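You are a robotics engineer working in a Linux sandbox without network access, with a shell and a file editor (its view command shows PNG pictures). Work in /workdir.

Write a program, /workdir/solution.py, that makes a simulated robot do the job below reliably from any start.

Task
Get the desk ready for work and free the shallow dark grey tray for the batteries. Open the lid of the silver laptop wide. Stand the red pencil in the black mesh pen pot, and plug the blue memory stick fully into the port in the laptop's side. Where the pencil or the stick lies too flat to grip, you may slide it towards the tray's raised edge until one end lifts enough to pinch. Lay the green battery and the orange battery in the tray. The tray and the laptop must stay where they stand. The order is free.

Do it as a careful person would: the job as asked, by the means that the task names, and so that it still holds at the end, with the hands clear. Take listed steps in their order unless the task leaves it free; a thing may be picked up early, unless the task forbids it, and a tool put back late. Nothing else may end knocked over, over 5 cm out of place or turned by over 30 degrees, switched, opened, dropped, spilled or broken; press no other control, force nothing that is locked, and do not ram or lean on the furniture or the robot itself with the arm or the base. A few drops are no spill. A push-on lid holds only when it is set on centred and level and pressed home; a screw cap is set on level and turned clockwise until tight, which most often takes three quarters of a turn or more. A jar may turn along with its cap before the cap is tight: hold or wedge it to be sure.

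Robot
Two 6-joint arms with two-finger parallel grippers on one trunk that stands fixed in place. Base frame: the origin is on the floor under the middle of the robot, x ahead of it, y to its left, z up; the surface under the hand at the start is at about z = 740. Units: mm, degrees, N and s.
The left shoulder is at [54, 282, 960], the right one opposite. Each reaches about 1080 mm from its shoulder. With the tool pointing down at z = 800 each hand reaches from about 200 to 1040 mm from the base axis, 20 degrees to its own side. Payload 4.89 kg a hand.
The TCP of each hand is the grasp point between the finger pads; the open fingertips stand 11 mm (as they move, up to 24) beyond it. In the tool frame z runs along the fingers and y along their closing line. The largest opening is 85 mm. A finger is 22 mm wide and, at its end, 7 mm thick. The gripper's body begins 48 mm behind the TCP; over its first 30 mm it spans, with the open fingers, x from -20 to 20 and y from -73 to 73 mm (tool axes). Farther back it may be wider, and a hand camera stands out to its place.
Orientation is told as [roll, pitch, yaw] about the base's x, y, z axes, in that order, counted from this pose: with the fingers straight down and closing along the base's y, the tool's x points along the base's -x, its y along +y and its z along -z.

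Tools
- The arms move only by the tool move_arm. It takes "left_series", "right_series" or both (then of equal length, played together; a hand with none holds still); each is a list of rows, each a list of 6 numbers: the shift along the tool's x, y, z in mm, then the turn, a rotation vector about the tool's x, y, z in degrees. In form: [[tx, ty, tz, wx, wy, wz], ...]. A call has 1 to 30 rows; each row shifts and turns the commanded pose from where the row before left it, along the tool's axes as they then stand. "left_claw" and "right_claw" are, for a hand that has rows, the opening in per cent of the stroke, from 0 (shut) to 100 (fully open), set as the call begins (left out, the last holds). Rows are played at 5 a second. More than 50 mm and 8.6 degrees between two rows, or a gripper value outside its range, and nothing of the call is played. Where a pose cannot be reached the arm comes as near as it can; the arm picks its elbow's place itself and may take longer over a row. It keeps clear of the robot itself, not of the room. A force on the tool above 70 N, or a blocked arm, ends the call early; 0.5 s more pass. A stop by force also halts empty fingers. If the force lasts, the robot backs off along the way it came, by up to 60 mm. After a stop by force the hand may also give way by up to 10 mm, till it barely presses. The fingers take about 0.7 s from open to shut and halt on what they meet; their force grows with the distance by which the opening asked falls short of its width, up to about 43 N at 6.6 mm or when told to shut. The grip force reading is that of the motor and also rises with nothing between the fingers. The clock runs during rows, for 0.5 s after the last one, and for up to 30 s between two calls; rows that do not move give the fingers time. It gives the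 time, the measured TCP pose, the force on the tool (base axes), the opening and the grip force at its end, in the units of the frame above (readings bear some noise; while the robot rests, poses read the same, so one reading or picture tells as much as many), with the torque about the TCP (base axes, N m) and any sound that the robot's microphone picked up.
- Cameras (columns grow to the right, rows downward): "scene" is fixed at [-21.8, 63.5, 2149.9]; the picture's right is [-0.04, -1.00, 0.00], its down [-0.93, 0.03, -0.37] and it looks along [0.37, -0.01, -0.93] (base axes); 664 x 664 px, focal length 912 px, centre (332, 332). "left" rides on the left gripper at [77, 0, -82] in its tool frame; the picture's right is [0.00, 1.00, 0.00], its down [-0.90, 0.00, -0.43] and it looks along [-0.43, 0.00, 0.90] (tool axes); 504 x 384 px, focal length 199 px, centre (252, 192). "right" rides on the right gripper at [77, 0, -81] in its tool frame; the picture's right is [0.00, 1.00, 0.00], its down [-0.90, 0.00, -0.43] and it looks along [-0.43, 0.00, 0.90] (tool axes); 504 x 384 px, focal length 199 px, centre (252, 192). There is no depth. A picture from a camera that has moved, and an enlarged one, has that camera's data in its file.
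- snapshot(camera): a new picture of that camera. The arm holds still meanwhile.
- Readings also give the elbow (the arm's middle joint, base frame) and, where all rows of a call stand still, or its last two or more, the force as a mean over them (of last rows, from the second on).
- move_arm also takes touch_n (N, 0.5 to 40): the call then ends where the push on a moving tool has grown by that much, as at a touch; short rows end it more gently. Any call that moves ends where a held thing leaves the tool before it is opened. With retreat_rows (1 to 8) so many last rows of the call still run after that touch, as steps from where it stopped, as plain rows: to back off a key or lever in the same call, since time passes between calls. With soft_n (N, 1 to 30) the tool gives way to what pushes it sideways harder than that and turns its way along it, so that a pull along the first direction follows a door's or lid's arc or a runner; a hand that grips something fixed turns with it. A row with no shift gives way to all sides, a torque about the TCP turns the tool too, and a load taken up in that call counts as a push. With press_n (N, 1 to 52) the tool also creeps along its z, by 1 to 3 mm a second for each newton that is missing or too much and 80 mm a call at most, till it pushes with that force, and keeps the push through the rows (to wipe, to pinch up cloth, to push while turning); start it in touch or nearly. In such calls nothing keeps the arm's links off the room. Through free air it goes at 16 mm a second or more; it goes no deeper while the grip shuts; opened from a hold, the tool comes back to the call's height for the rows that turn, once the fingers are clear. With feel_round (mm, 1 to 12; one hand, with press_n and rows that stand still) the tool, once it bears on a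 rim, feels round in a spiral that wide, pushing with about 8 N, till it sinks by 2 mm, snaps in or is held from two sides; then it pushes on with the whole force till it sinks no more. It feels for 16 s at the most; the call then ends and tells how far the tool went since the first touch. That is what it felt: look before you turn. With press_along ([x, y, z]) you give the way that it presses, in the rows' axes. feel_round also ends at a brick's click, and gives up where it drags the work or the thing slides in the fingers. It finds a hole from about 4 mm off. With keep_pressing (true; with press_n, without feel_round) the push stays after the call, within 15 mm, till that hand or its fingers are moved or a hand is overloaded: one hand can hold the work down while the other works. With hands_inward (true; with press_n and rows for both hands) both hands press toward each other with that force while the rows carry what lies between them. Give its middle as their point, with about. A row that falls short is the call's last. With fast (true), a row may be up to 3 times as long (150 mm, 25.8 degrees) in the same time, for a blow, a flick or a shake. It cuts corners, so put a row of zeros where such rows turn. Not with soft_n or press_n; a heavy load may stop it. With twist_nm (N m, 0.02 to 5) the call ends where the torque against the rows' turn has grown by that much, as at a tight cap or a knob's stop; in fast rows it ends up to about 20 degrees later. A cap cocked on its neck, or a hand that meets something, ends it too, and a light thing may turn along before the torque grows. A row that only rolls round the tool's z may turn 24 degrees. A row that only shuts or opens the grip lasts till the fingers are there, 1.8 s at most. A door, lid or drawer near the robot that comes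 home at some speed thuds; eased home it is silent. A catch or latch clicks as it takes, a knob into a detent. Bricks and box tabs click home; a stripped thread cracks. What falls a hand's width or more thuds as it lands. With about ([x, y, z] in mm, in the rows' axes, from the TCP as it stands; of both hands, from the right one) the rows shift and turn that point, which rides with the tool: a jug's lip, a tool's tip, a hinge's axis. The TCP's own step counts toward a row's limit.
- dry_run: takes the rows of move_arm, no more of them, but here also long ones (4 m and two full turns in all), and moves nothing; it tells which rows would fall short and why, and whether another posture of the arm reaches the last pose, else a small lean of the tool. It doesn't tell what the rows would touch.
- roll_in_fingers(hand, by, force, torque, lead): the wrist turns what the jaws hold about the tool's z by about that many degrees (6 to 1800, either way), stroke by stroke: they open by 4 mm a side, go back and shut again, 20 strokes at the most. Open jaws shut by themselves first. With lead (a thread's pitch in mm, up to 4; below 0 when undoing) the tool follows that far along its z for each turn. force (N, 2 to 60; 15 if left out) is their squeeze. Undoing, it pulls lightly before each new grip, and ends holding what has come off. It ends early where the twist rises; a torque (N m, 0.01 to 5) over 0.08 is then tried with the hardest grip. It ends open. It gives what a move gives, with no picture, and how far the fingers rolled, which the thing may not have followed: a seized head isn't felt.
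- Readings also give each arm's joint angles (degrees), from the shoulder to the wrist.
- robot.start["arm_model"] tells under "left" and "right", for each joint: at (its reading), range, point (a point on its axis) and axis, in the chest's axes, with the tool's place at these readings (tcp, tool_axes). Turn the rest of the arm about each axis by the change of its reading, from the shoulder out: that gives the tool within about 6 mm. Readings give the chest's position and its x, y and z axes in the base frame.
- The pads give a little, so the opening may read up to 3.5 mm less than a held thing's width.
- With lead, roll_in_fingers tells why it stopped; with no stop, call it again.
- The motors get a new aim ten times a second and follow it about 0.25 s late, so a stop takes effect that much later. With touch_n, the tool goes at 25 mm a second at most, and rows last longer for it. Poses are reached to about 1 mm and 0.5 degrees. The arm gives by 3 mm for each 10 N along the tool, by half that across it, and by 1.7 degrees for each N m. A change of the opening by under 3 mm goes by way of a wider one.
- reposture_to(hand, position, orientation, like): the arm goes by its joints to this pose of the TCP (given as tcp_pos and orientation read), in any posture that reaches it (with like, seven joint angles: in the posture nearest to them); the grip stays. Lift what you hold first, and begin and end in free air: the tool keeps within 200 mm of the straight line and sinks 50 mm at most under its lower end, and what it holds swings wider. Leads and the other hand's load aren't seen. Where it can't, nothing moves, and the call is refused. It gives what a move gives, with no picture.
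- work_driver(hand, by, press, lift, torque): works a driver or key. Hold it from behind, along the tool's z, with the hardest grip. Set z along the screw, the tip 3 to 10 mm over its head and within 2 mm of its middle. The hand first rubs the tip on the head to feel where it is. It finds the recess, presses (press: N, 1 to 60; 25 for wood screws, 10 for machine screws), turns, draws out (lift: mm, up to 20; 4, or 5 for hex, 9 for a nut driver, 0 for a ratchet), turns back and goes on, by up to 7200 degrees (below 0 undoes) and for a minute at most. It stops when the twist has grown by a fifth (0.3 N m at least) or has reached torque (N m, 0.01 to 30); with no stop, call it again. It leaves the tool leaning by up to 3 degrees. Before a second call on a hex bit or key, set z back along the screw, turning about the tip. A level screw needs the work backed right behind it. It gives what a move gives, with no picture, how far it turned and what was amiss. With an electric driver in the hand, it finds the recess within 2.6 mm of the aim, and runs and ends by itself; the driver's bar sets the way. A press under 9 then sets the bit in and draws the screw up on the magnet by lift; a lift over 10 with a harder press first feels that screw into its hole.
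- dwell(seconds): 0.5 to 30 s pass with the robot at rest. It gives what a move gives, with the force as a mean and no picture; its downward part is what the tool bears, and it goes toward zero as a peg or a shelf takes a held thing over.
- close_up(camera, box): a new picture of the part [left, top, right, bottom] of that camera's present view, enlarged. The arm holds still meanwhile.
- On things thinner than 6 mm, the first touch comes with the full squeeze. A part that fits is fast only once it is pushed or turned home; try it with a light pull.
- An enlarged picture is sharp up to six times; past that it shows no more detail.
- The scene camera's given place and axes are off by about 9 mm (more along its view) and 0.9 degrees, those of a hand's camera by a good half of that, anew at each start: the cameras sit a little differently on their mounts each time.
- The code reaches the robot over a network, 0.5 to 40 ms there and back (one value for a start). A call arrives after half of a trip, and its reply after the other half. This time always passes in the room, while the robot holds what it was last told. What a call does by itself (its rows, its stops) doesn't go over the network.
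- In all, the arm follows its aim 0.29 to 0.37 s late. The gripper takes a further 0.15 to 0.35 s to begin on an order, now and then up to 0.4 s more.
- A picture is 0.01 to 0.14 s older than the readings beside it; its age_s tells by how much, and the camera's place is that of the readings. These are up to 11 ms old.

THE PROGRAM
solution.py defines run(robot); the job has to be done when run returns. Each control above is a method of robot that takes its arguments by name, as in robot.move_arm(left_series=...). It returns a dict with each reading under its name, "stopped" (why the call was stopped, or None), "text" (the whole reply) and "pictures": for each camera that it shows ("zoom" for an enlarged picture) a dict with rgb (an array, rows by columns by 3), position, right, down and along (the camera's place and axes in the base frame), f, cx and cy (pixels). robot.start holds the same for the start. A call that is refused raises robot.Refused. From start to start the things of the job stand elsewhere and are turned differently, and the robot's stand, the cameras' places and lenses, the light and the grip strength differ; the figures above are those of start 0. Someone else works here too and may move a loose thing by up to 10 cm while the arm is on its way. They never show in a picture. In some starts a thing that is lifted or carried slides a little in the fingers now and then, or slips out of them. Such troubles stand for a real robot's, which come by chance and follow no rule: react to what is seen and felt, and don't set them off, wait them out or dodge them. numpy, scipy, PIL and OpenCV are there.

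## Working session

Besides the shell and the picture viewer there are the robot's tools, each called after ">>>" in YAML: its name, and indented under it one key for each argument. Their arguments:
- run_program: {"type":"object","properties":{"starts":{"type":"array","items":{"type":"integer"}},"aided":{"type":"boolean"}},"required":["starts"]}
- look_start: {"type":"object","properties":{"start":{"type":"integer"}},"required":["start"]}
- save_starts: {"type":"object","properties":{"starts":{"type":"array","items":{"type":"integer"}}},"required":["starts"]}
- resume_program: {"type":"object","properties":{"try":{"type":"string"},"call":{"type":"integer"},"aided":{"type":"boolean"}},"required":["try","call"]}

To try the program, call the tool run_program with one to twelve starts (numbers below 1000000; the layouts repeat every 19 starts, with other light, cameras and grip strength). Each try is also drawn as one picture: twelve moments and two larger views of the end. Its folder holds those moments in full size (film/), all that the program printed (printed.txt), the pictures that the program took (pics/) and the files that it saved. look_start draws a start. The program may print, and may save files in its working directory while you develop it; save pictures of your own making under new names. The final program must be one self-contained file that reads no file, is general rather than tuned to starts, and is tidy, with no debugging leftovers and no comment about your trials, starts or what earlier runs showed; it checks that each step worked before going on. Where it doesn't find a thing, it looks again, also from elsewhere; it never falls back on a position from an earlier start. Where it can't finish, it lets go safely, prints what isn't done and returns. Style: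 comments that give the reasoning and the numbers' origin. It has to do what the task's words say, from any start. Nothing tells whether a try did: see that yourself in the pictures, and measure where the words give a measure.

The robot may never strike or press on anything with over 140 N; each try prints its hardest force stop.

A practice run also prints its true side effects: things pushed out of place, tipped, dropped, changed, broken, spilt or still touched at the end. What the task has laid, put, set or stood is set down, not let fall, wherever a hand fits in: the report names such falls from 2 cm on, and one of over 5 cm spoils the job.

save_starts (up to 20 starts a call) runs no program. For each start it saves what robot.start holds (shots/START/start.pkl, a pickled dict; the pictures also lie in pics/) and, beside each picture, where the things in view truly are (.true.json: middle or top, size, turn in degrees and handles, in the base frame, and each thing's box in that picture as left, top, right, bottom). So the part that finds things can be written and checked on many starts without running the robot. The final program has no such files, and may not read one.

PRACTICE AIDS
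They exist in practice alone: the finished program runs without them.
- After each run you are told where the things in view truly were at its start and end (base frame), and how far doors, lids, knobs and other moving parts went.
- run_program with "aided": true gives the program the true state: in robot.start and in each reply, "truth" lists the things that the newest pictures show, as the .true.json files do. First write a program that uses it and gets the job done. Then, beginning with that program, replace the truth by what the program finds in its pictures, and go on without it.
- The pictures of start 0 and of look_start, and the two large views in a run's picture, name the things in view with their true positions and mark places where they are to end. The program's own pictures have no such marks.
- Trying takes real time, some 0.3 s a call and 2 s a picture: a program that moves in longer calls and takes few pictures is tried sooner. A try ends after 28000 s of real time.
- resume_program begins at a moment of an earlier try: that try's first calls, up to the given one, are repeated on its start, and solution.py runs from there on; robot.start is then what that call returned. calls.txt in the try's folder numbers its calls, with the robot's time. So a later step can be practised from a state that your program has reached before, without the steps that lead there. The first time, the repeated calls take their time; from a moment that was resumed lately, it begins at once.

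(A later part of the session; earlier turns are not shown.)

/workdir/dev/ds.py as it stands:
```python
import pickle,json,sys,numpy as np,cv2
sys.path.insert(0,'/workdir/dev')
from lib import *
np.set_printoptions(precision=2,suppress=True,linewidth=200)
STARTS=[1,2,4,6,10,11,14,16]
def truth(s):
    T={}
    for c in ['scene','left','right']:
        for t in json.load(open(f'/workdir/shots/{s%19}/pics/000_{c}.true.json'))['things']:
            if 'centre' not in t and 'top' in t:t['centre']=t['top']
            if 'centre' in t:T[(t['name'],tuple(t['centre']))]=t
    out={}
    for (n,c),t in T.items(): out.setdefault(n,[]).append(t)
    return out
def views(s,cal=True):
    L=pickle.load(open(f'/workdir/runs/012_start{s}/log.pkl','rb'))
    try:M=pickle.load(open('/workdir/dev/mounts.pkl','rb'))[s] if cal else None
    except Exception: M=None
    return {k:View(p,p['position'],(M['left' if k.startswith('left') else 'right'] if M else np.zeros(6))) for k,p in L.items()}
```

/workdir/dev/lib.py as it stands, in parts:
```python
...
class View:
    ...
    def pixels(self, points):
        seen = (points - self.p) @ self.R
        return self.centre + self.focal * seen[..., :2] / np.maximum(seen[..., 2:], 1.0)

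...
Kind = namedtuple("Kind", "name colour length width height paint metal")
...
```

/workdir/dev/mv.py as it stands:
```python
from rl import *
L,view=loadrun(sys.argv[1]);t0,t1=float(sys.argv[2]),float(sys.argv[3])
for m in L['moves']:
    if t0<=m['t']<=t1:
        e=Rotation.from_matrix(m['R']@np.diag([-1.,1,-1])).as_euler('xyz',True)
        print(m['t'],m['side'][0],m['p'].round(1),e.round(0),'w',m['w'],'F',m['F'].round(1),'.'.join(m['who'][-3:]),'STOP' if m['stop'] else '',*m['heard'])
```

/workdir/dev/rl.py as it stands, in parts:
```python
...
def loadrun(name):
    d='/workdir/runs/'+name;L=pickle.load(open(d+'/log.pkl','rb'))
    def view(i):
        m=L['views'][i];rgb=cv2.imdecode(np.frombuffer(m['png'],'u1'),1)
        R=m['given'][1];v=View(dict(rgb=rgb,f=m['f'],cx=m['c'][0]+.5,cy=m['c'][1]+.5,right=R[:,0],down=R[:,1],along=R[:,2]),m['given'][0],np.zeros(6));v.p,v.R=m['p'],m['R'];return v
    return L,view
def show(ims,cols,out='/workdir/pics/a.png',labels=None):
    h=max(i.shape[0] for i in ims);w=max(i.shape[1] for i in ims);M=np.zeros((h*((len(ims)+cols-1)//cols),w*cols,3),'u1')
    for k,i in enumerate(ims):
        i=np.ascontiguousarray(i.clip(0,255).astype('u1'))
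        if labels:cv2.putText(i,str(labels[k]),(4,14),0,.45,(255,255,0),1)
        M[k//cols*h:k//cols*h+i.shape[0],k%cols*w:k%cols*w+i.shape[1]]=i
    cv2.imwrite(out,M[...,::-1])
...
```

```bash
cd /workdir/dev; python mv.py 031_start103 200 600 | grep -v "travel\|look_from" | cut -c1-140 | head -90; python rl.py 031_start103 | grep -o "^\[[0-9]*\] t[0-9]* [a-z_.]*\|orange.\{0,40\}" | tr '\n' ' ' | sed 's/\[\([0-9]*\)\] t/\n[\1] t/g' | tail -42 | cut -c1-170
```

```text
213.6 r [ 421.2 -237.8  796.6] [-0.  0. 55.] w 29.7 F [1.1 0.5 0.4] lay_in_tray.pick.go 
214.9 r [ 421.5 -238.5  775.7] [-0.  0. 55.] w 29.7 F [0.6 0.5 0. ] pick.feel.go 
217.6 r [ 421.  -237.8  763.3] [-0.  0. 55.] w 30.3 F [0.7 0.2 1. ] lay_in_tray.pick.feel STOP
218.8 r [ 420.3 -239.8  764.6] [-0.  0. 55.] w 30.1 F [ 0.6 -0.2 -0.4] pick.settle.go 
220.1 r [ 419.7 -239.2  765.5] [ 0. -0. 55.] w 30.1 F [ 0.3 -1.   0. ] pick.settle.go 
222.3 r [ 419.7 -239.2  765.5] [ 0. -0. 55.] w 13.9 F [-0.1 -0.4 -0.2] lay_in_tray.pick.grip 
223.7 r [ 420.  -238.6  789.5] [ 0. -0. 55.] w 13.9 F [ 0.6  0.9 -0.2] lay_in_tray.pick.go 
227.8 r [ 432.7 -133.8  796. ] [ 0. -0. 89.] w 13.9 F [-0.3  0.6  0.3] lay_in_tray.lay.go 
228.8 r [ 431.9 -134.5  785.1] [ 0. -0. 89.] w 13.9 F [-1.  -0.6 -0.9] lay.feel.go 
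232.6 r [ 432.2 -133.   769.6] [ 0. -0. 89.] w 13.9 F [-0.1  0.   0.4] lay_in_tray.lay.feel STOP
234.7 r [ 432.1 -133.   769.6] [ 0. -0. 89.] w 23.7 F [ 0.2 -0.2 -0.1] lay_in_tray.lay.grip 
235.9 r [ 432.9 -132.5  818.6] [ 0. -0. 89.] w 23.7 F [0.4 0.6 0.1] lay_in_tray.lay.go 
260.4 r [ 408.1 -307.3  795.2] [ 0.  0. 76.] w 29.6 F [ 0.4 -0.2 -0.2] lay_in_tray.pick.go 
261.6 r [ 408.6 -306.3  773. ] [ 0.  0. 76.] w 29.6 F [-0.3 -0.2  0.5] pick.feel.go 
264.1 r [ 407.2 -305.8  763.7] [ 0.  0. 76.] w 29.6 F [ 0.2 -0.4 -0.4] lay_in_tray.pick.feel STOP
265.4 r [ 406.7 -307.1  765.4] [ 0.  0. 76.] w 29.6 F [-0.3 -0.4 -0.5] pick.settle.go 
266.6 r [ 408.3 -305.8  765.5] [ 0. -0. 76.] w 29.6 F [-0.2 -0.2 -1.2] pick.settle.go 
268.9 r [ 408.3 -305.8  765.5] [ 0. -0. 76.] w 13.9 F [0.4 0.  0.4] lay_in_tray.pick.grip 
270.3 r [ 408.5 -306.6  790.2] [ 0. -0. 76.] w 13.9 F [ 0.6 -0.4 -1.1] lay_in_tray.pick.go 
275.7 r [433.3 -55.  795. ] [ 0. -0. 90.] w 13.9 F [0.6 1.3 0. ] lay_in_tray.lay.go 
276.7 r [434.1 -55.6 783.5] [ 0. -0. 90.] w 13.9 F [-0.4 -1.  -0.1] lay.feel.go 
279.5 r [434.4 -54.9 774.5] [ 0. -0. 90.] w 13.9 F [0.5 0.  1.7] lay_in_tray.lay.feel STOP
281.6 r [434.4 -54.8 774.5] [ 0. -0. 90.] w 23.6 F [-0.1  0.3 -0.3] lay_in_tray.lay.grip 
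282.8 r [433.9 -55.2 825.8] [ 0. -0. 90.] w 23.6 F [-0.6 -0.5 -0.2] lay_in_tray.lay.go 
309.2 r [430.4 -56.6 799.1] [-0.  0. 89.] w 23.9 F [0.5 0.7 0.5] lay_in_tray.pick.go 
310.5 r [431.1 -57.  777.9] [-0.  0. 89.] w 23.9 F [-0.1  0.5  0.8] pick.feel.go 
313.0 r [432.2 -55.9 767.8] [-0.  0. 89.] w 23.9 F [ 0.2  0.3 -0.3] lay_in_tray.pick.feel STOP
314.2 r [432.8 -55.  768.9] [-0.  0. 89.] w 23.9 F [-0.2 -0.5  0.9] pick.settle.go 
315.5 r [433.4 -55.8 769.1] [-0.  0. 89.] w 23.9 F [ 0.  -0.1  0.2] pick.settle.go 
317.5 r [433.4 -55.8 769. ] [-0.  0. 89.] w 13.4 F [0.3 0.1 0.7] lay_in_tray.pick.grip 
318.9 r [433.6 -56.4 793.7] [-0.  0. 89.] w 13.4 F [0.7 0.  0.2] lay_in_tray.pick.go 
322.3 r [432.1 -56.5 793.5] [-0.  0. 89.] w 13.4 F [ 0.   0.1 -0.2] lay_in_tray.lay.go 
323.3 r [432.7 -57.3 781.9] [-0.  0. 89.] w 13.4 F [ 0.5  0.5 -0.1] lay.feel.go 
326.8 r [433.6 -56.7 768.7] [-0.  0. 89.] w 13.4 F [0.5 0.6 0.2] lay_in_tray.lay.feel STOP
328.8 r [433.6 -56.6 768.7] [-0.  0. 89.] w 23.7 F [-0.3 -0.2 -0.1] lay_in_tray.lay.grip 
330.1 r [433.9 -56.5 818.1] [-0.  0. 89.] w 23.7 F [ 0.6  0.2 -0.5] lay_in_tray.lay.go 
356.6 r [432.4 -55.5 799.2] [ 0.  0. 87.] w 24.5 F [0.2 0.1 0. ] lay_in_tray.pick.go 
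357.8 r [431.5 -56.3 777.2] [ 0.  0. 87.] w 24.5 F [-0.2  1.   0. ] pick.feel.go 
360.3 r [433.1 -57.4 767.8] [ 0.  0. 87.] w 24.5 F [0.2 0.8 0.2] lay_in_tray.pick.feel STOP
361.5 r [433.3 -56.1 768.9] [ 0. -0. 87.] w 24.5 F [ 0.5 -0.3 -0.1] pick.settle.go 
362.7 r [433.2 -57.2 768.9] [ 0.  0. 87.] w 24.5 F [-0.2  0.1 -0.2] pick.settle.go 
364.8 r [433.3 -57.2 768.9] [ 0.  0. 87.] w 13.9 F [-0.4 -0.3 -0.8] lay_in_tray.pick.grip 
366.2 r [433.7 -56.7 794.1] [ 0.  0. 87.] w 13.9 F [ 0.1 -1.1 -0.6] lay_in_tray.pick.go 
369.3 r [432.9 -58.  793.9] [ 0.  0. 89.] w 13.6 F [ 0.4 -0.5  0.5] lay_in_tray.lay.go 
370.3 r [433.2 -57.9 783.5] [-0.  0. 89.] w 13.6 F [ 0.3 -0.2 -0.5] lay.feel.go 
373.6 r [433.2 -58.1 769. ] [-0.  0. 89.] w 13.6 F [ 0.5 -0.3  0.9] lay_in_tray.lay.feel STOP
375.6 r [433.2 -58.1 769. ] [-0.  0. 89.] w 23.6 F [ 0.8 -0.3  0.4] lay_in_tray.lay.grip 
376.9 r [433.6 -57.9 819.5] [-0.  0. 89.] w 23.6 F [-0.4  0.2 -0.5] lay_in_tray.lay.go 
400.7 r [ 591.  -151.7  795.9] [ 0.  0. 17.] w 21.5 F [ 0.7 -0.3  1.1] stand_pencil.pick.go 
402.0 r [ 590.1 -152.1  772.8] [ 0.  0. 17.] w 21.5 F [-0.3  0.6  0. ] pick.feel.go 
404.4 r [ 591.1 -151.7  764.1] [ 0.  0. 17.] w 21.5 F [-0.4 -0.3  0.3] stand_pencil.pick.feel STOP
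405.6 r [ 591.6 -151.2  765.6] [-0. -0. 17.] w 21.5 F [ 0.7  0.1 -0.4] pick.settle.go 
407.8 r [ 591.7 -151.2  765.9] [-0. -0. 17.] w 7.0 F [ 0.1 -0.4  0.9] stand_pencil.pick.grip 
409.3 r [ 591.9 -150.5  789.9] [-0. -0. 17.] w 6.7 F [ 0.  -0.6 -0.3] stand_pencil.pick.go 
422.4 r [ 552.2 -299.5  904.7] [ -0. -70. -10.] w 6.7 F [-0.4 -0.2 -0.1] attempt.stand_pencil.lower_pencil 
423.4 r [ 552.3 -299.8  904.7] [ -0. -70. -10.] w 6.7 F [-0.6  0.2 -0.4] lower_pencil.feel.go 
428.0 r [ 544.6 -298.   884.7] [ -0. -70. -10.] w 6.7 F [0.6 0.8 0.4] stand_pencil.lower_pencil.feel STOP
430.4 r [ 544.5 -298.   884.7] [ -0. -70. -10.] w 29.8 F [-0.2  0.4 -0.4] attempt.stand_pencil.grip 
431.7 r [ 499.4 -290.1  901.7] [ -0. -70. -10.] w 29.8 F [-0.6  0.2  0.2] attempt.stand_pencil.go 
432.9 r [ 498.1 -290.4  961.8] [ -0. -70. -10.] w 29.8 F [-0.7  0.1  0.4] attempt.stand_pencil.go 
457.1 r [432.4 -58.  797.4] [-0.  0. 88.] w 24.5 F [ 0.  -1.  -0.5] lay_in_tray.pick.go 
458.4 r [432.7 -57.8 775. ] [-0.  0. 88.] w 24.5 F [ 0.4  0.5 -0.5] pick.feel.go 
460.8 r [432.7 -58.  767.7] [-0.  0. 88.] w 24.5 F [ 1.1 -0.6  0.7] lay_in_tray.pick.feel STOP
462.0 r [432.6 -57.9 768.9] [-0.  0. 88.] w 24.5 F [ 0.  -0.2  0.1] pick.settle.go 
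464.1 r [432.8 -58.  770. ] [-0.  0. 88.] w 13.5 F [-0.1 -0.2  0.8] lay_in_tray.pick.grip 
465.5 r [433.3 -58.7 794.8] [-0.  0. 88.] w 13.5 F [-1.   0.5 -0.2] lay_in_tray.pick.go 
468.6 r [432.5 -58.1 795.3] [-0.  0. 90.] w 13.5 F [ 0.7 -0.4 -0.9] lay_in_tray.lay.go 
469.6 r [432.7 -58.1 784.4] [-0.  0. 90.] w 13.5 F [ 0.3 -0.8 -0.8] lay.feel.go 
472.9 r [432.9 -56.7 770. ] [-0.  0. 90.] w 13.5 F [-0.1  0.4  0. ] lay_in_tray.lay.feel STOP
474.9 r [431.9 -57.3 770. ] [-0.  0. 90.] w 23.6 F [ 0.5  0.3 -0.5] lay_in_tray.lay.grip 
476.2 r [433.2 -56.2 820.9] [-0.  0. 90.] w 23.6 F [-0.4  1.3  0.5] lay_in_tray.lay.go 
500.4 r [433.8 -57.3 798.7] [-0.  0. 88.] w 24.4 F [ 0.  -0.2 -0.3] lay_in_tray.pick.go 
501.7 r [434.2 -56.8 776.6] [-0.  0. 88.] w 24.4 F [ 0.6  0.6 -0.2] pick.feel.go 
504.1 r [432.1 -57.2 767.7] [-0.  0. 88.] w 24.4 F [-0.3  0.6  0.5] lay_in_tray.pick.feel STOP
505.3 r [433.5 -56.  768.8] [ 0. -0. 88.] w 24.4 F [0.3 0.4 0. ] pick.settle.go 
506.5 r [432.2 -55.8 768.9] [-0.  0. 88.] w 24.4 F [ 0.2  0.5 -0.1] pick.settle.go 
508.6 r [432.2 -55.9 768.9] [-0.  0. 88.] w 13.4 F [-0.4  0.   0. ] lay_in_tray.pick.grip 
510.0 r [432.  -55.9 793.7] [-0.  0. 88.] w 13.4 F [-0.5 -0.2 -1. ] lay_in_tray.pick.go 
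513.2 r [432.7 -56.5 794. ] [-0.  0. 89.] w 13.4 F [-0.5  0.  -0.2] lay_in_tray.lay.go 
514.3 r [432.1 -55.8 783.1] [-0.  0. 89.] w 13.4 F [ 0.  -0.1 -0.9] lay.feel.go 
517.6 r [432.3 -56.1 769. ] [-0.  0. 89.] w 13.4 F [-0.5 -0.6 -0.1] lay_in_tray.lay.feel STOP
519.4 r [432.3 -56.1 769. ] [-0.  0. 89.] w 23.6 F [-0.3  0.  -0.2] lay_in_tray.lay.grip 
520.6 r [432.5 -55.5 818.7] [-0.  0. 89.] w 23.6 F [ 0.2 -0.7  0.4] lay_in_tray.lay.go 
547.8 r [432.4 -56.2 797.5] [-0.  0. 87.] w 24.4 F [-1.  -0.1 -0.1] lay_in_tray.pick.go 
549.0 r [432.7 -55.8 776. ] [-0.  0. 87.] w 24.4 F [0.2 0.5 0.2] pick.feel.go 
551.4 r [432.2 -56.4 767.9] [-0.  0. 87.] w 24.4 F [0.2 1.  0.1] lay_in_tray.pick.feel STOP
552.6 r [431.5 -57.2 768.8] [-0.  0. 87.] w 24.4 F [-0.3 -0.8  0. ] pick.settle.go 
553.9 r [431.5 -55.5 768.9] [-0.  0. 87.] w 24.4 F [-0.1 -1.1 -0.5] pick.settle.go 
555.1 r [432.1 -56.5 770. ] [-0.  0. 87.] w 24.4 F [-0.6  0.2  1.4] pick.settle.go 
556.4 r [432.4 -56.6 768.8] [ 0. -1. 87.] w 24.4 F [-0.3  0.8  0.1] pick.settle.go 
[27] t227 lay.note_held 
[28] t241 survey.note_tray orange [ 408.2 -306.   747. ] -104 q0.73;  pen 
[29] t247 survey.note_tray orange [ 407.9 -305.7  747. ] -104 q0.75;  pen 
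[30] t257 look_closely.note_tray orange [ 407.8 -306.4  747. ] -103 q0.77;  ora 
[31] t260 pick.locate orange [ 408.1 -306.2  747. ] -103 q0.76; 
[32] t274 lay.note_held orange [433.5 -79.8 777.3] -93 q0.56; 
[33] t287 survey.note_tray orange [433.5 -54.2 747. ] -91 q0.80;  pencil  
[34] t294 survey.note_tray orange [432.9 -54.2 747. ] -93 q0.80;  pencil  
[35] t305 look_closely.note_tray orange [433.1 -54.8 747. ] -93 q0.81;  orange  
[36] t309 pick.locate orange [433.5 -53.9 747. ] -92 q0.73; 
[37] t321 lay.note_held orange [432.6 -78.5 775.9] -92 q0.63; 
[38] t335 survey.note_tray orange [433.4 -54.6 747. ] -92 q0.81;  pencil  
[39] t341 survey.note_tray orange [433.2 -54.7 747. ] -92 q0.81;  pencil  
[40] t352 look_closely.note_tray orange [433.5 -55.5 747. ] -92 q0.82;  orange  
[41] t357 pick.locate orange [434.  -54.3 747. ] -91 q0.73; 
[42] t368 lay.note_held orange [433.  -78.2 777.1] -93 q0.61; 
[43] t381 survey.note_tray orange [433.7 -54.8 747. ] -92 q0.79;  pencil  
[44] t388 survey.note_tray orange [433.3 -54.9 747. ] -93 q0.78;  pencil  
[45] t388 stand_pencil.pot_moved 
[46] t397 look_closely.note_tray orange [ 534.5 -165.5  747. ] 17 q0.00;  penci 
[47] t401 pick.locate 
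[48] t409 lower_pencil.note_held 
[49] t417 lower_pencil.pot_moved 
[50] t428 lower_pencil.pot_moved 
[51] t438 note_pencil.note_pot 
[52] t441 note_pencil.note_pot 
[51] t441 stand_pencil.note_pencil 
[53] t444 survey.note_tray orange [432.9 -55.5 747. ] -92 q0.79; 
[54] t454 look_closely.note_tray orange [433.3 -56.1 747. ] -91 q0.79;  orange  
[55] t457 pick.locate orange [433.5 -55.1 747. ] -93 q0.73; 
[56] t467 lay.note_held orange [432.6 -78.5 777.1] -92 q0.61; 
[57] t481 survey.note_tray orange [432.5 -54.4 747. ] -91 q0.84; 
[58] t486 survey.note_tray orange [432.5 -54.3 747. ] -91 q0.83; 
[59] t496 look_closely.note_tray orange [432.8 -55.  747. ] -91 q0.81;  orange  
[60] t500 pick.locate orange [433.1 -53.5 747. ] -91 q0.73; 
[61] t512 lay.note_held orange [432.7 -78.9 776.2] -92 q0.63; 
[62] t525 survey.note_tray orange [431.9 -54.5 747. ] -92 q0.82; 
[63] t533 survey.note_tray orange [432.  -54.5 747. ] -93 q0.83; 
[64] t544 look_closely.note_tray orange [432.2 -55.1 747. ] -92 q0.82;  orange  
[65] t548 pick.locate orange [432.7 -54.2 747. ] -92 q0.73; 
[66] t562 lay.note_held orange [432.2 -78.3 775. ] -92 q0.63; 
[67] t575 survey.note_tray orange [432.9 -55.  747. ] -92 q0.81; 
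```

View /workdir/runs/031_start103/film.png

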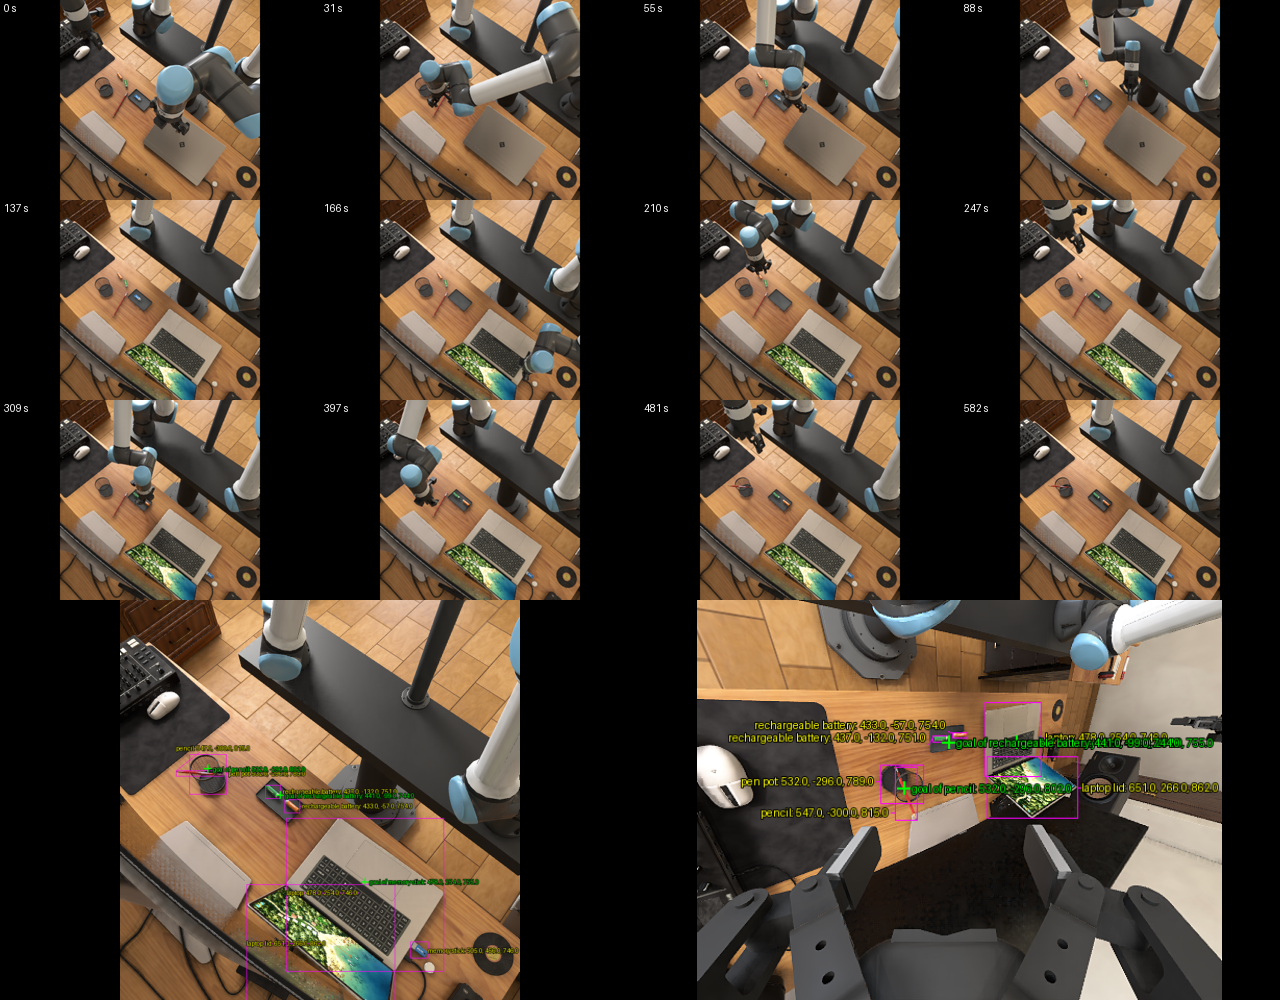

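```bash
cd /workdir/dev; python rl.py 031_start103 3 27 32 37 42 31 36 >/dev/null; cat rl.py
```

```text
from ds import *
import glob
def loadrun(name):
    d='/workdir/runs/'+name;L=pickle.load(open(d+'/log.pkl','rb'))
    def view(i):
        m=L['views'][i];rgb=cv2.imdecode(np.frombuffer(m['png'],'u1'),1)
        R=m['given'][1];v=View(dict(rgb=rgb,f=m['f'],cx=m['c'][0]+.5,cy=m['c'][1]+.5,right=R[:,0],down=R[:,1],along=R[:,2]),m['given'][0],np.zeros(6));v.p,v.R=m['p'],m['R'];return v
    return L,view
def show(ims,cols,out='/workdir/pics/a.png',labels=None):
    h=max(i.shape[0] for i in ims);w=max(i.shape[1] for i in ims);M=np.zeros((h*((len(ims)+cols-1)//cols),w*cols,3),'u1')
    for k,i in enumerate(ims):
        i=np.ascontiguousarray(i.clip(0,255).astype('u1'))
        if labels:cv2.putText(i,str(labels[k]),(4,14),0,.45,(255,255,0),1)
        M[k//cols*h:k//cols*h+i.shape[0],k%cols*w:k%cols*w+i.shape[1]]=i
    cv2.imwrite(out,M[...,::-1])
def brief(e):
    r=e['res'];f=e['f']
    if f=='fit_bar':return f"{e['args'][0][0][:6]} {r[0][0].round(1)} {bearing(r[0][1][:,0]):.0f} q{r[1]:.2f}"
    if f in('fit_tray','fit_pot','fit_foot'):return f"{f[4:]} {r[0][0][:2].round(1)} {bearing(r[0][1][:,0]):.1f} q{r[1]:.2f}"
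    if f=='fit_laptop':return f"laptop {r[0][0][:2].round(1)} {bearing(r[0][1][:,0]):.1f} lid{r[1]:.1f} q{r[2]:.2f}"
    if f=="clutter":return f"clutter {len(r)}"
    return f"{f} {r}"
if __name__=='__main__':
    L,view=loadrun(sys.argv[1]);last=None
    for e in L['log']:
        if 'calibrate' in e['who'] and e['f']=='fit_tray':continue
        if e['views']!=last:print(f"\n[{e['views'][0]}] t{e['t']:.0f} {e['who'][-2]}.{e['who'][-1]}:",end='')
        last=e['views'];print(' ',brief(e),end=';')
    print()
    if len(sys.argv)>2:
        ids=[int(a) for a in sys.argv[3:]];show([view(i).rgb for i in ids],int(sys.argv[2]),labels=ids)
```

View /workdir/pics/a.png

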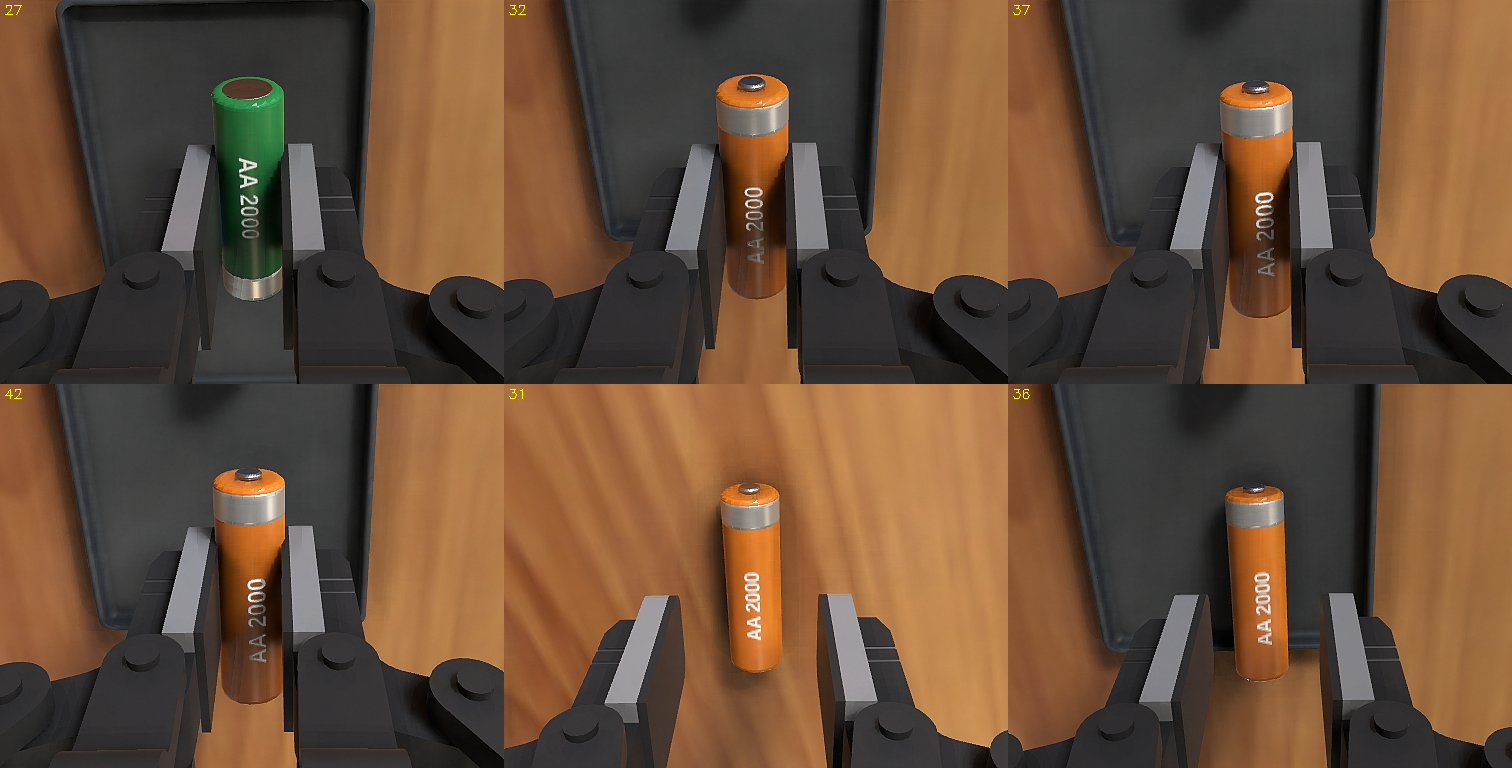

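```bash
cd /workdir/dev; cat > t31.py <<'EOF'
from rl import *
import os
out={}
for d in sorted(glob.glob('/workdir/runs/0[123]*')):
    n=os.path.basename(d)
    if not os.path.exists(d+'/log.pkl') or n[:3] in('026','027','028','029','030','024'):continue
    try:L,view=loadrun(n)
    except Exception as e:continue
    for e in L['log']:
        if e['f']=='fit_bar' and e['who'][-1]=='note_held':
            exp=e['args'][1];seen=e['res'][0];dl=(seen[0]-exp[0])@exp[1]
            out.setdefault((e['args'][0][0],e['who'][-2]),[]).append((n,e['views'][0],dl[0],e['res'][1]))
for k,v in out.items():
    a=np.array([x[2] for x in v]);print(k,len(v),'median',np.median(a).round(1),'p90',np.percentile(abs(a),90).round(1),[(x[0],x[1],round(x[2],1),round(x[3],2)) for x in v if abs(x[2])>3.5][:14])
EOF
python t31.py
```

```text
Traceback (most recent call last):
  File "/workdir/dev/t31.py", line 9, in <module>
    for e in L['log']:
             ~^^^^^^^
KeyError: 'log'
```

```bash
cd /workdir/dev; python mv.py 031_start105 150 275 | cut -c1-150; python rl.py 031_start105 | grep "t1[5-9][0-9]\|t2[0-7][0-9]" | grep -o "^\[[0-9]*\] t[0-9]* [a-z_.]*\|memory.\{0,36\}\|clutter [0-9]*" | tr '\n' ' ' | sed 's/\[\([0-9]*\)\] t/\n[\1] t/g' | cut -c1-170
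```

```text
152.3 l [ 440.8 -126.5  767.4] [ 0.  0. 90.] w 28.7 F [0.3 0.1 0.5] plug_in.pick.feel STOP
153.5 l [ 439.9 -126.7  769.6] [ 0.  0. 90.] w 28.7 F [0.  0.6 0.5] pick.settle.go 
154.7 l [ 439.  -127.3  768.3] [ 0.  0. 91.] w 28.7 F [-0.4 -1.   0. ] pick.settle.go 
155.9 l [ 439.8 -127.   769.5] [ 0.  0. 90.] w 28.7 F [-0.1 -0.1  0.7] pick.settle.go 
158.0 l [ 439.8 -127.   769.4] [ 0.  0. 90.] w 16.6 F [ 0.1 -0.7  0.4] plug_in.pick.grip 
159.4 l [ 439.4 -127.   794.3] [ 0.  0. 90.] w 16.6 F [ 0.5  0.5 -0.6] plug_in.pick.go 
166.1 l [498.4 406.7 805.7] [ -0.   0. -65.] w 16.6 F [0.2 0.6 0.3] push_home.travel.go 
168.3 l [507.2 478.8 778.4] [  0.   0. -86.] w 16.6 F [-0.3  0.1 -0.1] push_home.travel.go 
169.5 l [507.2 478.8 778.5] [  0.   0. -86.] w 16.6 F [ 0.1 -0.2  0. ] push_home.settle.go 
170.7 l [503.7 480.7 774.2] [ -0.  -0. -86.] w 16.6 F [-0.7  0.1  0.1] push_home.settle.go 
171.9 l [504.9 479.9 775.1] [  0.   0. -86.] w 16.6 F [0.3 0.6 0. ] push_home.settle.go 
173.2 l [503.8 469.  774.1] [  0.   0. -86.] w 16.6 F [1.4 0.5 0.1] push_home.feel.go 
174.7 l [503.3 469.  770.9] [  0.   0. -86.] w 0.0 F [-0.3  0.3 -0.5] plug_in.push_home.feel STOP
175.7 l [502.9 469.  812.5] [  0.   0. -86.] w 0.0 F [-0.1  0.4  0.2] attempt.recover.go 
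182.2 l [ 399.1  461.2 1231.7] [-40.  -0.  -0.] w 85.3 F [0.9 1.1 0.1] park.travel.go 
186.0 r [ 459.4 -168.3 1219.7] [-0. -0.  0.] w 84.8 F [ 0.  -0.5  0.1] look_from.travel.go 
193.1 r [ 507.  -359.6 1062. ] [-0.  0.  0.] w 84.8 F [0.2 0.4 0.6] look_from.travel.go 
197.4 r [ 510.2  -34.6 1058.8] [-0. -0. -0.] w 84.8 F [-0.2 -0.2  0.9] look_from.travel.go 
203.0 r [ 528.4 -228.8 1043.1] [-0.  0. 90.] w 84.8 F [-0.6  0.2 -0.8] look_from.travel.go 
210.7 r [ 419.4 -228.2 1042.8] [  0.  -0. -90.] w 84.8 F [1.  0.4 1.4] look_from.travel.go 
218.1 r [ 398.6 -459.  1232.6] [40. -0. -0.] w 84.8 F [0.4 0.1 0. ] park.travel.go 
221.6 l [ 448.1  251.7 1220.2] [-0.  0.  0.] w 85.3 F [-0.7  1.2  0.8] look_from.travel.go 
228.3 l [515.2 472.2 896.5] [  0.   0. -83.] w 29.0 F [ 1.1 -0.1  0.3] pick.travel.go 
232.9 l [514.5 467.5 796.3] [  0.  -0. -81.] w 24.6 F [-0.6 -0.2  0.6] plug_in.pick.go 
234.1 l [514.1 467.3 774.5] [  0.  -0. -81.] w 24.6 F [ 0.5  0.  -0.6] pick.feel.go 
236.5 l [514.5 468.8 764.9] [  0.   0. -81.] w 24.6 F [ 0.3 -0.1  0. ] plug_in.pick.feel STOP heard: pop
237.7 l [514.5 469.9 767.1] [ -0.  -0. -80.] w 24.6 F [-0.3  0.4 -0.6] pick.settle.go 
238.9 l [514.6 469.  766.1] [  0.   0. -81.] w 24.6 F [-1.3  0.4  0.3] pick.settle.go 
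241.1 l [514.7 469.  766.1] [  0.  -0. -81.] w 17.2 F [-0.3 -0.3 -0.3] plug_in.pick.grip 
242.6 l [514.6 467.4 791.7] [  0.  -0. -81.] w 17.2 F [0.1 0.  0.9] plug_in.pick.go 
244.6 l [504.5 479.8 775.9] [ -0.   0. -86.] w 17.2 F [0.3 0.1 0.7] push_home.travel.go 
245.8 l [504.5 479.8 775.9] [ -0.   0. -86.] w 16.6 F [-0.6  0.3 -0.5] push_home.settle.go 
247.0 l [503.6 479.1 773.8] [  0.  -0. -86.] w 16.6 F [-0.5 -0.5 -0.9] push_home.settle.go 
248.3 l [504.3 481.  773.9] [  0.  -0. -86.] w 16.6 F [-0.8  0.6  0.6] push_home.settle.go 
249.5 l [504.4 480.8 773.8] [ -0.   0. -86.] w 16.6 F [-0.6  0.3 -0.5] push_home.settle.go 
250.9 l [503.4 471.9 774.8] [  0.   0. -86.] w 16.6 F [ 0.3  0.9 -0.1] push_home.feel.go 
253.2 l [504.1 471.  766.3] [  0.   0. -86.] w 16.6 F [0.  0.3 0.1] plug_in.push_home.feel STOP
254.4 l [502.5 471.3 768.3] [ -1.   0. -86.] w 16.6 F [-1.1  0.2  0.1] push_home.settle.go 
255.6 l [502.8 470.8 769.3] [  0.  -0. -86.] w 16.6 F [0.9 0.3 0. ] push_home.settle.go 
256.8 l [503.7 470.9 769.3] [  0.   0. -86.] w 16.6 F [ 0.1 -0.6  0.6] push_home.settle.go 
260.8 l [504.4 461.4 769.2] [ -0.   0. -86.] w 16.6 F [ 0.2  1.  -0.8] attempt.plug_in.push_home STOP heard: snap
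262.2 l [504.5 461.4 769.2] [ -0.   0. -86.] w 16.6 F [-3.6  2.3  1. ] plug_in.leave_in_port.go 
264.6 l [504.5 461.4 769.1] [ -0.   0. -86.] w 25.9 F [0.1 0.2 0. ] plug_in.leave_in_port.grip 
266.4 l [506.8 460.6 815.4] [ -0.   0. -86.] w 25.9 F [-0.4 -0.6 -0.8] plug_in.leave_in_port.go 
273.1 l [ 399.9  463.1 1232.1] [-40.  -0.   0.] w 85.2 F [-0.2  1.  -0.7] park.travel.go 

[21] t172 push_home.note_held memory [505.4 476.  753.2] -85 q0.87;  fit 
[22] t186 survey.note_tray memory [ 258.  -534.3  743.5] 0 q0.00; 
[23] t193 survey.note_tray memory [ 258.  -725.6  743.5] 0 q0.00; 
[24] t197 survey.note_tray memory [ 258.  -400.6  743.5] 0 q0.00; 
[25] t203 survey.note_tray memory [ 258.  -594.8  743.5] 0 q0.00; 
[26] t211 survey.note_tray memory [ 258.  -594.2  743.5] 0 q0.00; 
[27] t222 survey.note_tray memory [515.7 466.8 743.5] -83 q0.68; 
[28] t228 look_closely.note_tray memory [515.3 463.3 743.5] -80 q0.88;  mem clutter 982 
[29] t233 pick.locate memory [516.1 462.8 743.5] -80 q0.91; 
[30] t250 push_home.note_held memory [504.9 474.4 752.4] -86 q0.87;  fit 
[31] t266 plug_in.leave_in_port memory [504.5 454.9 746.2] -86 q0.84;  fit 
[32] t277 survey.note_tray 
```

```bash
cd /workdir/dev; sed -i "s/    for e in L\['log'\]:/    for e in L.get('log',[]):/" t31.py; python t31.py; python rl.py 031_start105 3 21 28 29 30 31 >/dev/null
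```

```text
('memory stick', 'push_home') 72 median 1.0 p90 3.2 [('015_start4', 19, np.float64(4.1), 0.88), ('017_start12', 47, np.float64(4.0), 0.85), ('017_start16', 21, np.float64(3.8), 0.83), ('021_start1', 21, np.float64(5.0), 0.87), ('021_start14', 21, np.float64(4.0), 0.83), ('022_start36', 21, np.float64(3.6), 0.88)]
('green battery', 'lay') 46 median -0.2 p90 3.0 [('015_start1', 28, np.float64(-8.4), 0.79), ('015_start4', 24, np.float64(3.8), 0.78), ('021_start13', 26, np.float64(4.0), 0.7), ('023_start10', 33, np.float64(6.3), 0.71)]
('orange battery', 'lay') 50 median 0.6 p90 10.2 [('014_start0', 29, np.float64(-4.4), 0.58), ('016_start3', 34, np.float64(-5.1), 0.73), ('017_start16', 33, np.float64(3.8), 0.56), ('021_start16', 32, np.float64(-4.7), 0.55), ('031_start103', 32, np.float64(12.4), 0.56), ('031_start103', 37, np.float64(10.8), 0.63), ('031_start103', 42, np.float64(10.1), 0.61), ('031_start103', 56, np.float64(10.5), 0.61), ('031_start103', 61, np.float64(11.1), 0.63), ('031_start103', 66, np.float64(11.1), 0.63)]
('pencil', 'stand_pencil') 14 median 1.3 p90 20.8 [('014_start0', 34, np.float64(5.1), 0.65), ('015_start1', 38, np.float64(-10.6), 0.74), ('015_start3', 52, np.float64(-19.0), 0.66), ('015_start4', 34, np.float64(4.8), 0.67), ('015_start5', 37, np.float64(-21.6), 0.59), ('015_start6', 36, np.float64(-13.1), 0.71), ('016_start1', 40, np.float64(3.5), 0.62), ('016_start7', 39, np.float64(31.5), 0.65), ('016_start9', 52, np.float64(4.4), 0.68)]
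('memory stick', 'lay') 19 median 1.9 p90 3.6 [('017_start13', 20, np.float64(5.2), 0.86), ('031_start106', 21, np.float64(17.1), 0.4)]
('pencil', 'lay') 4 median 0.4 p90 30.3 [('021_start14', 38, np.float64(42.9), 0.59)]
('pencil', 'lower_pencil') 43 median -0.1 p90 11.4 [('017_start11', 41, np.float64(11.5), 0.68), ('017_start13', 39, np.float64(-11.3), 0.56), ('017_start13', 63, np.float64(8.6), 0.61), ('017_start17', 49, np.float64(9.8), 0.63), ('021_start13', 37, np.float64(-9.5), 0.55), ('021_start14', 37, np.float64(-44.4), 0.6), ('022_start28', 39, np.float64(8.3), 0.62), ('025_start0', 46, np.float64(9.3), 0.64), ('025_start5', 54, np.float64(-4.3), 0.56), ('025_start7', 58, np.float64(4.7), 0.73), ('025_start9', 58, np.float64(-16.9), 0.64), ('031_start101', 41, np.float64(4.8), 0.76), ('031_start105', 46, np.float64(-23.3), 0.6), ('031_start106', 40, np.float64(24.3), 0.67)]
```

View /workdir/pics/a.png

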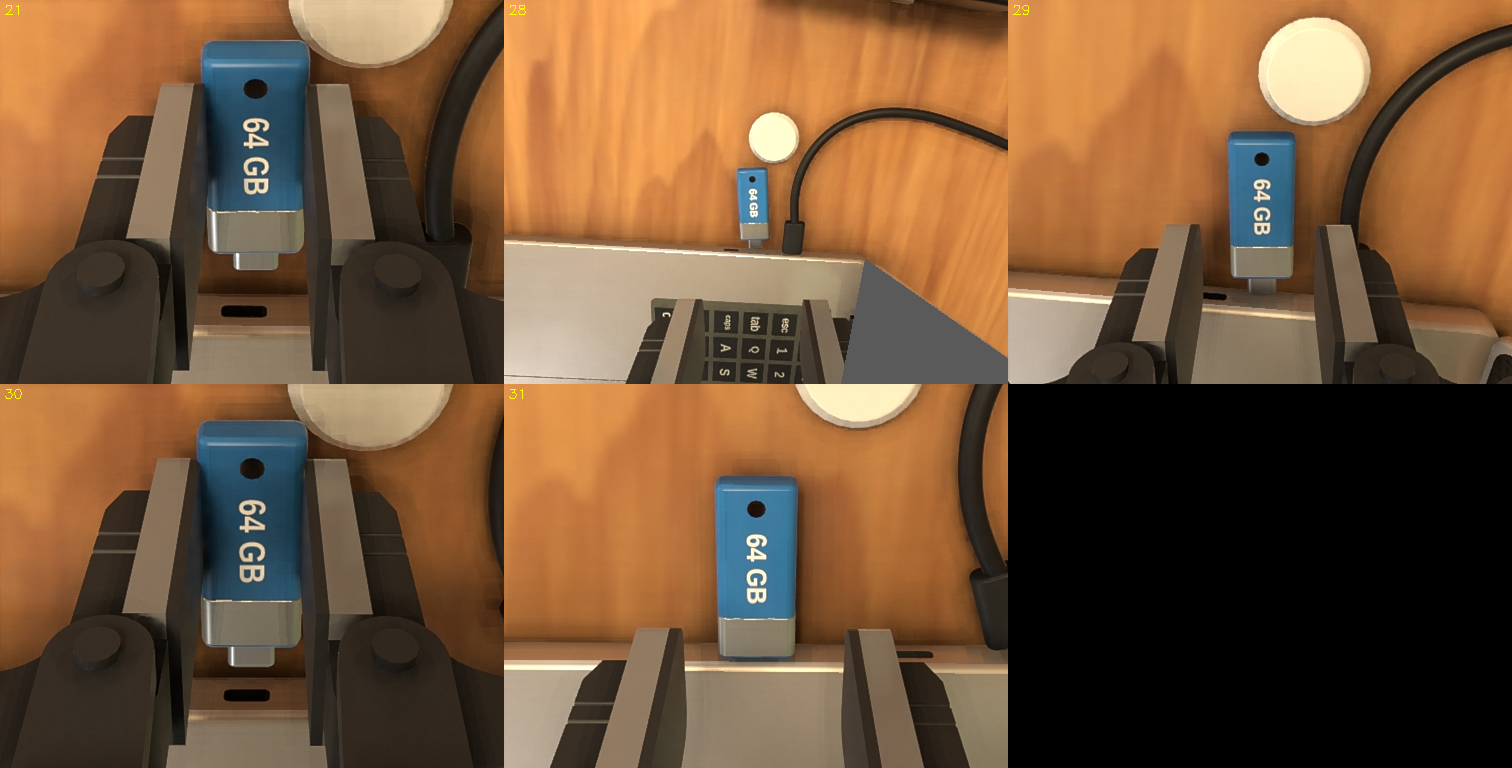

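```bash
cd /workdir/dev; cat > t32.py <<'EOF'
from rl import *
items=[a.split(':') for a in sys.argv[2:]];ims=[]
for n,i in items:
    L,view=loadrun(n);v=view(int(i));im=np.ascontiguousarray(v.rgb.clip(0,255).astype('u1'))
    for e in L['log']:
        if e['f']=='fit_bar' and e['views'][0]==int(i):
            k=Kind(*e['args'][0])
            for P,c in((e['args'][1],(255,255,0)),(e['res'][0],(0,255,255))):
                pts=P[0]+np.array([[1,1,0],[-1,1,0],[-1,-1,0],[1,-1,0]])*[k.length/2,k.width/2,0]@P[1].T
                cv2.polylines(im,[v.pixels(pts).astype(np.int32)],True,c,1)
    ims.append(im)
show(ims,int(sys.argv[1]),labels=sys.argv[2:])
EOF
python t32.py 4 031_start105:46 031_start106:40 031_start106:21 021_start14:37 025_start9:58 015_start1:28 023_start10:33 016_start3:34; python mv.py 031_start106 150 215 | grep -v travel | cut -c1-130
```

```text
152.1 l [ 440.5 -161.1  769.9] [ -0. -30. -88.] w 29.4 F [-0.6 -0.1  0.9] plug_in.pick.feel STOP
153.4 l [ 439.  -159.1  769.9] [ -0. -30. -88.] w 29.4 F [-0.3 -0.4 -0.2] pick.settle.go 
154.8 l [ 440.3 -160.   771.7] [ -0. -30. -88.] w 29.4 F [-0.4 -0.2  0.3] pick.settle.go 
156.8 l [ 440.2 -160.   771.8] [  0. -30. -88.] w 17.2 F [-0.6  0.2  0.1] plug_in.pick.grip 
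158.4 l [ 439.1 -147.6  793.4] [  0. -30. -88.] w 17.2 F [0.  0.1 0. ] plug_in.pick.go 
170.3 l [444.6 417.2 792.6] [ -0. -30.  94.] w 17.2 F [ 0.5  0.8 -0.2] plug_in.lay.go 
171.4 l [444.9 422.6 783.4] [ -0. -30.  94.] w 17.2 F [-0.5 -0.6 -0.3] lay.feel.go 
175.1 l [443.3 431.4 768.1] [ -0. -30.  94.] w 17.2 F [-0.1 -0.6  0.9] plug_in.lay.feel STOP
177.2 l [443.3 431.4 768.1] [ -0. -30.  94.] w 26.9 F [-0.1  1.3 -0.3] plug_in.lay.grip 
178.5 l [446.  406.2 812.8] [ -0. -30.  94.] w 26.9 F [-0.3 -0.9 -0.1] plug_in.lay.go 
190.7 l [444.1 446.7 794.6] [  0.  -0. -89.] w 28.8 F [ 0.8 -0.6  0.4] plug_in.pick.go 
191.9 l [444.5 447.  772.8] [  0.  -0. -89.] w 28.8 F [-0.1  1.   0.5] pick.feel.go 
194.4 l [443.9 446.6 763.6] [  0.  -0. -88.] w 28.8 F [0.5 0.6 0.4] plug_in.pick.feel STOP
195.7 l [443.4 446.6 765.3] [ -0.   0. -89.] w 28.8 F [-0.7  0.3  0.8] pick.settle.go 
198.0 l [443.4 446.6 765.4] [ -0.   0. -89.] w 17.4 F [0.4 0.2 0.3] plug_in.pick.grip 
199.5 l [442.  447.4 790.3] [ -0.   0. -89.] w 17.4 F [-0.5  0.2  0.4] plug_in.pick.go 
203.4 l [501.1 429.6 774.5] [ -0.   0. -86.] w 17.4 F [ 0.  -1.1  1. ] push_home.settle.go 
204.7 l [503.3 428.9 775.7] [ -0.   0. -86.] w 17.4 F [-0.1  0.   0.7] push_home.settle.go 
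206.0 l [503.9 430.1 774.5] [  0.   0. -86.] w 17.4 F [ 0.   0.  -0.2] push_home.settle.go 
207.3 l [503.2 429.  774.5] [ -0.  -0. -86.] w 17.4 F [-0.1  0.  -0.1] push_home.settle.go 
208.6 l [503.  422.7 774.6] [ -0.  -0. -86.] w 17.4 F [-0.3 -0.9  0.4] push_home.feel.go 
211.4 l [503.  422.  765.5] [ -0.  -0. -86.] w 16.9 F [ 0.2 -0.5 -0.1] plug_in.push_home.feel STOP
212.7 l [503.5 421.7 768. ] [  0.   0. -86.] w 16.9 F [-0.3  1.   0.1] push_home.settle.go 
214.0 l [503.6 423.8 768.2] [ -0.   0. -86.] w 16.9 F [ 0.  -0.5 -1.3] push_home.settle.go 
```

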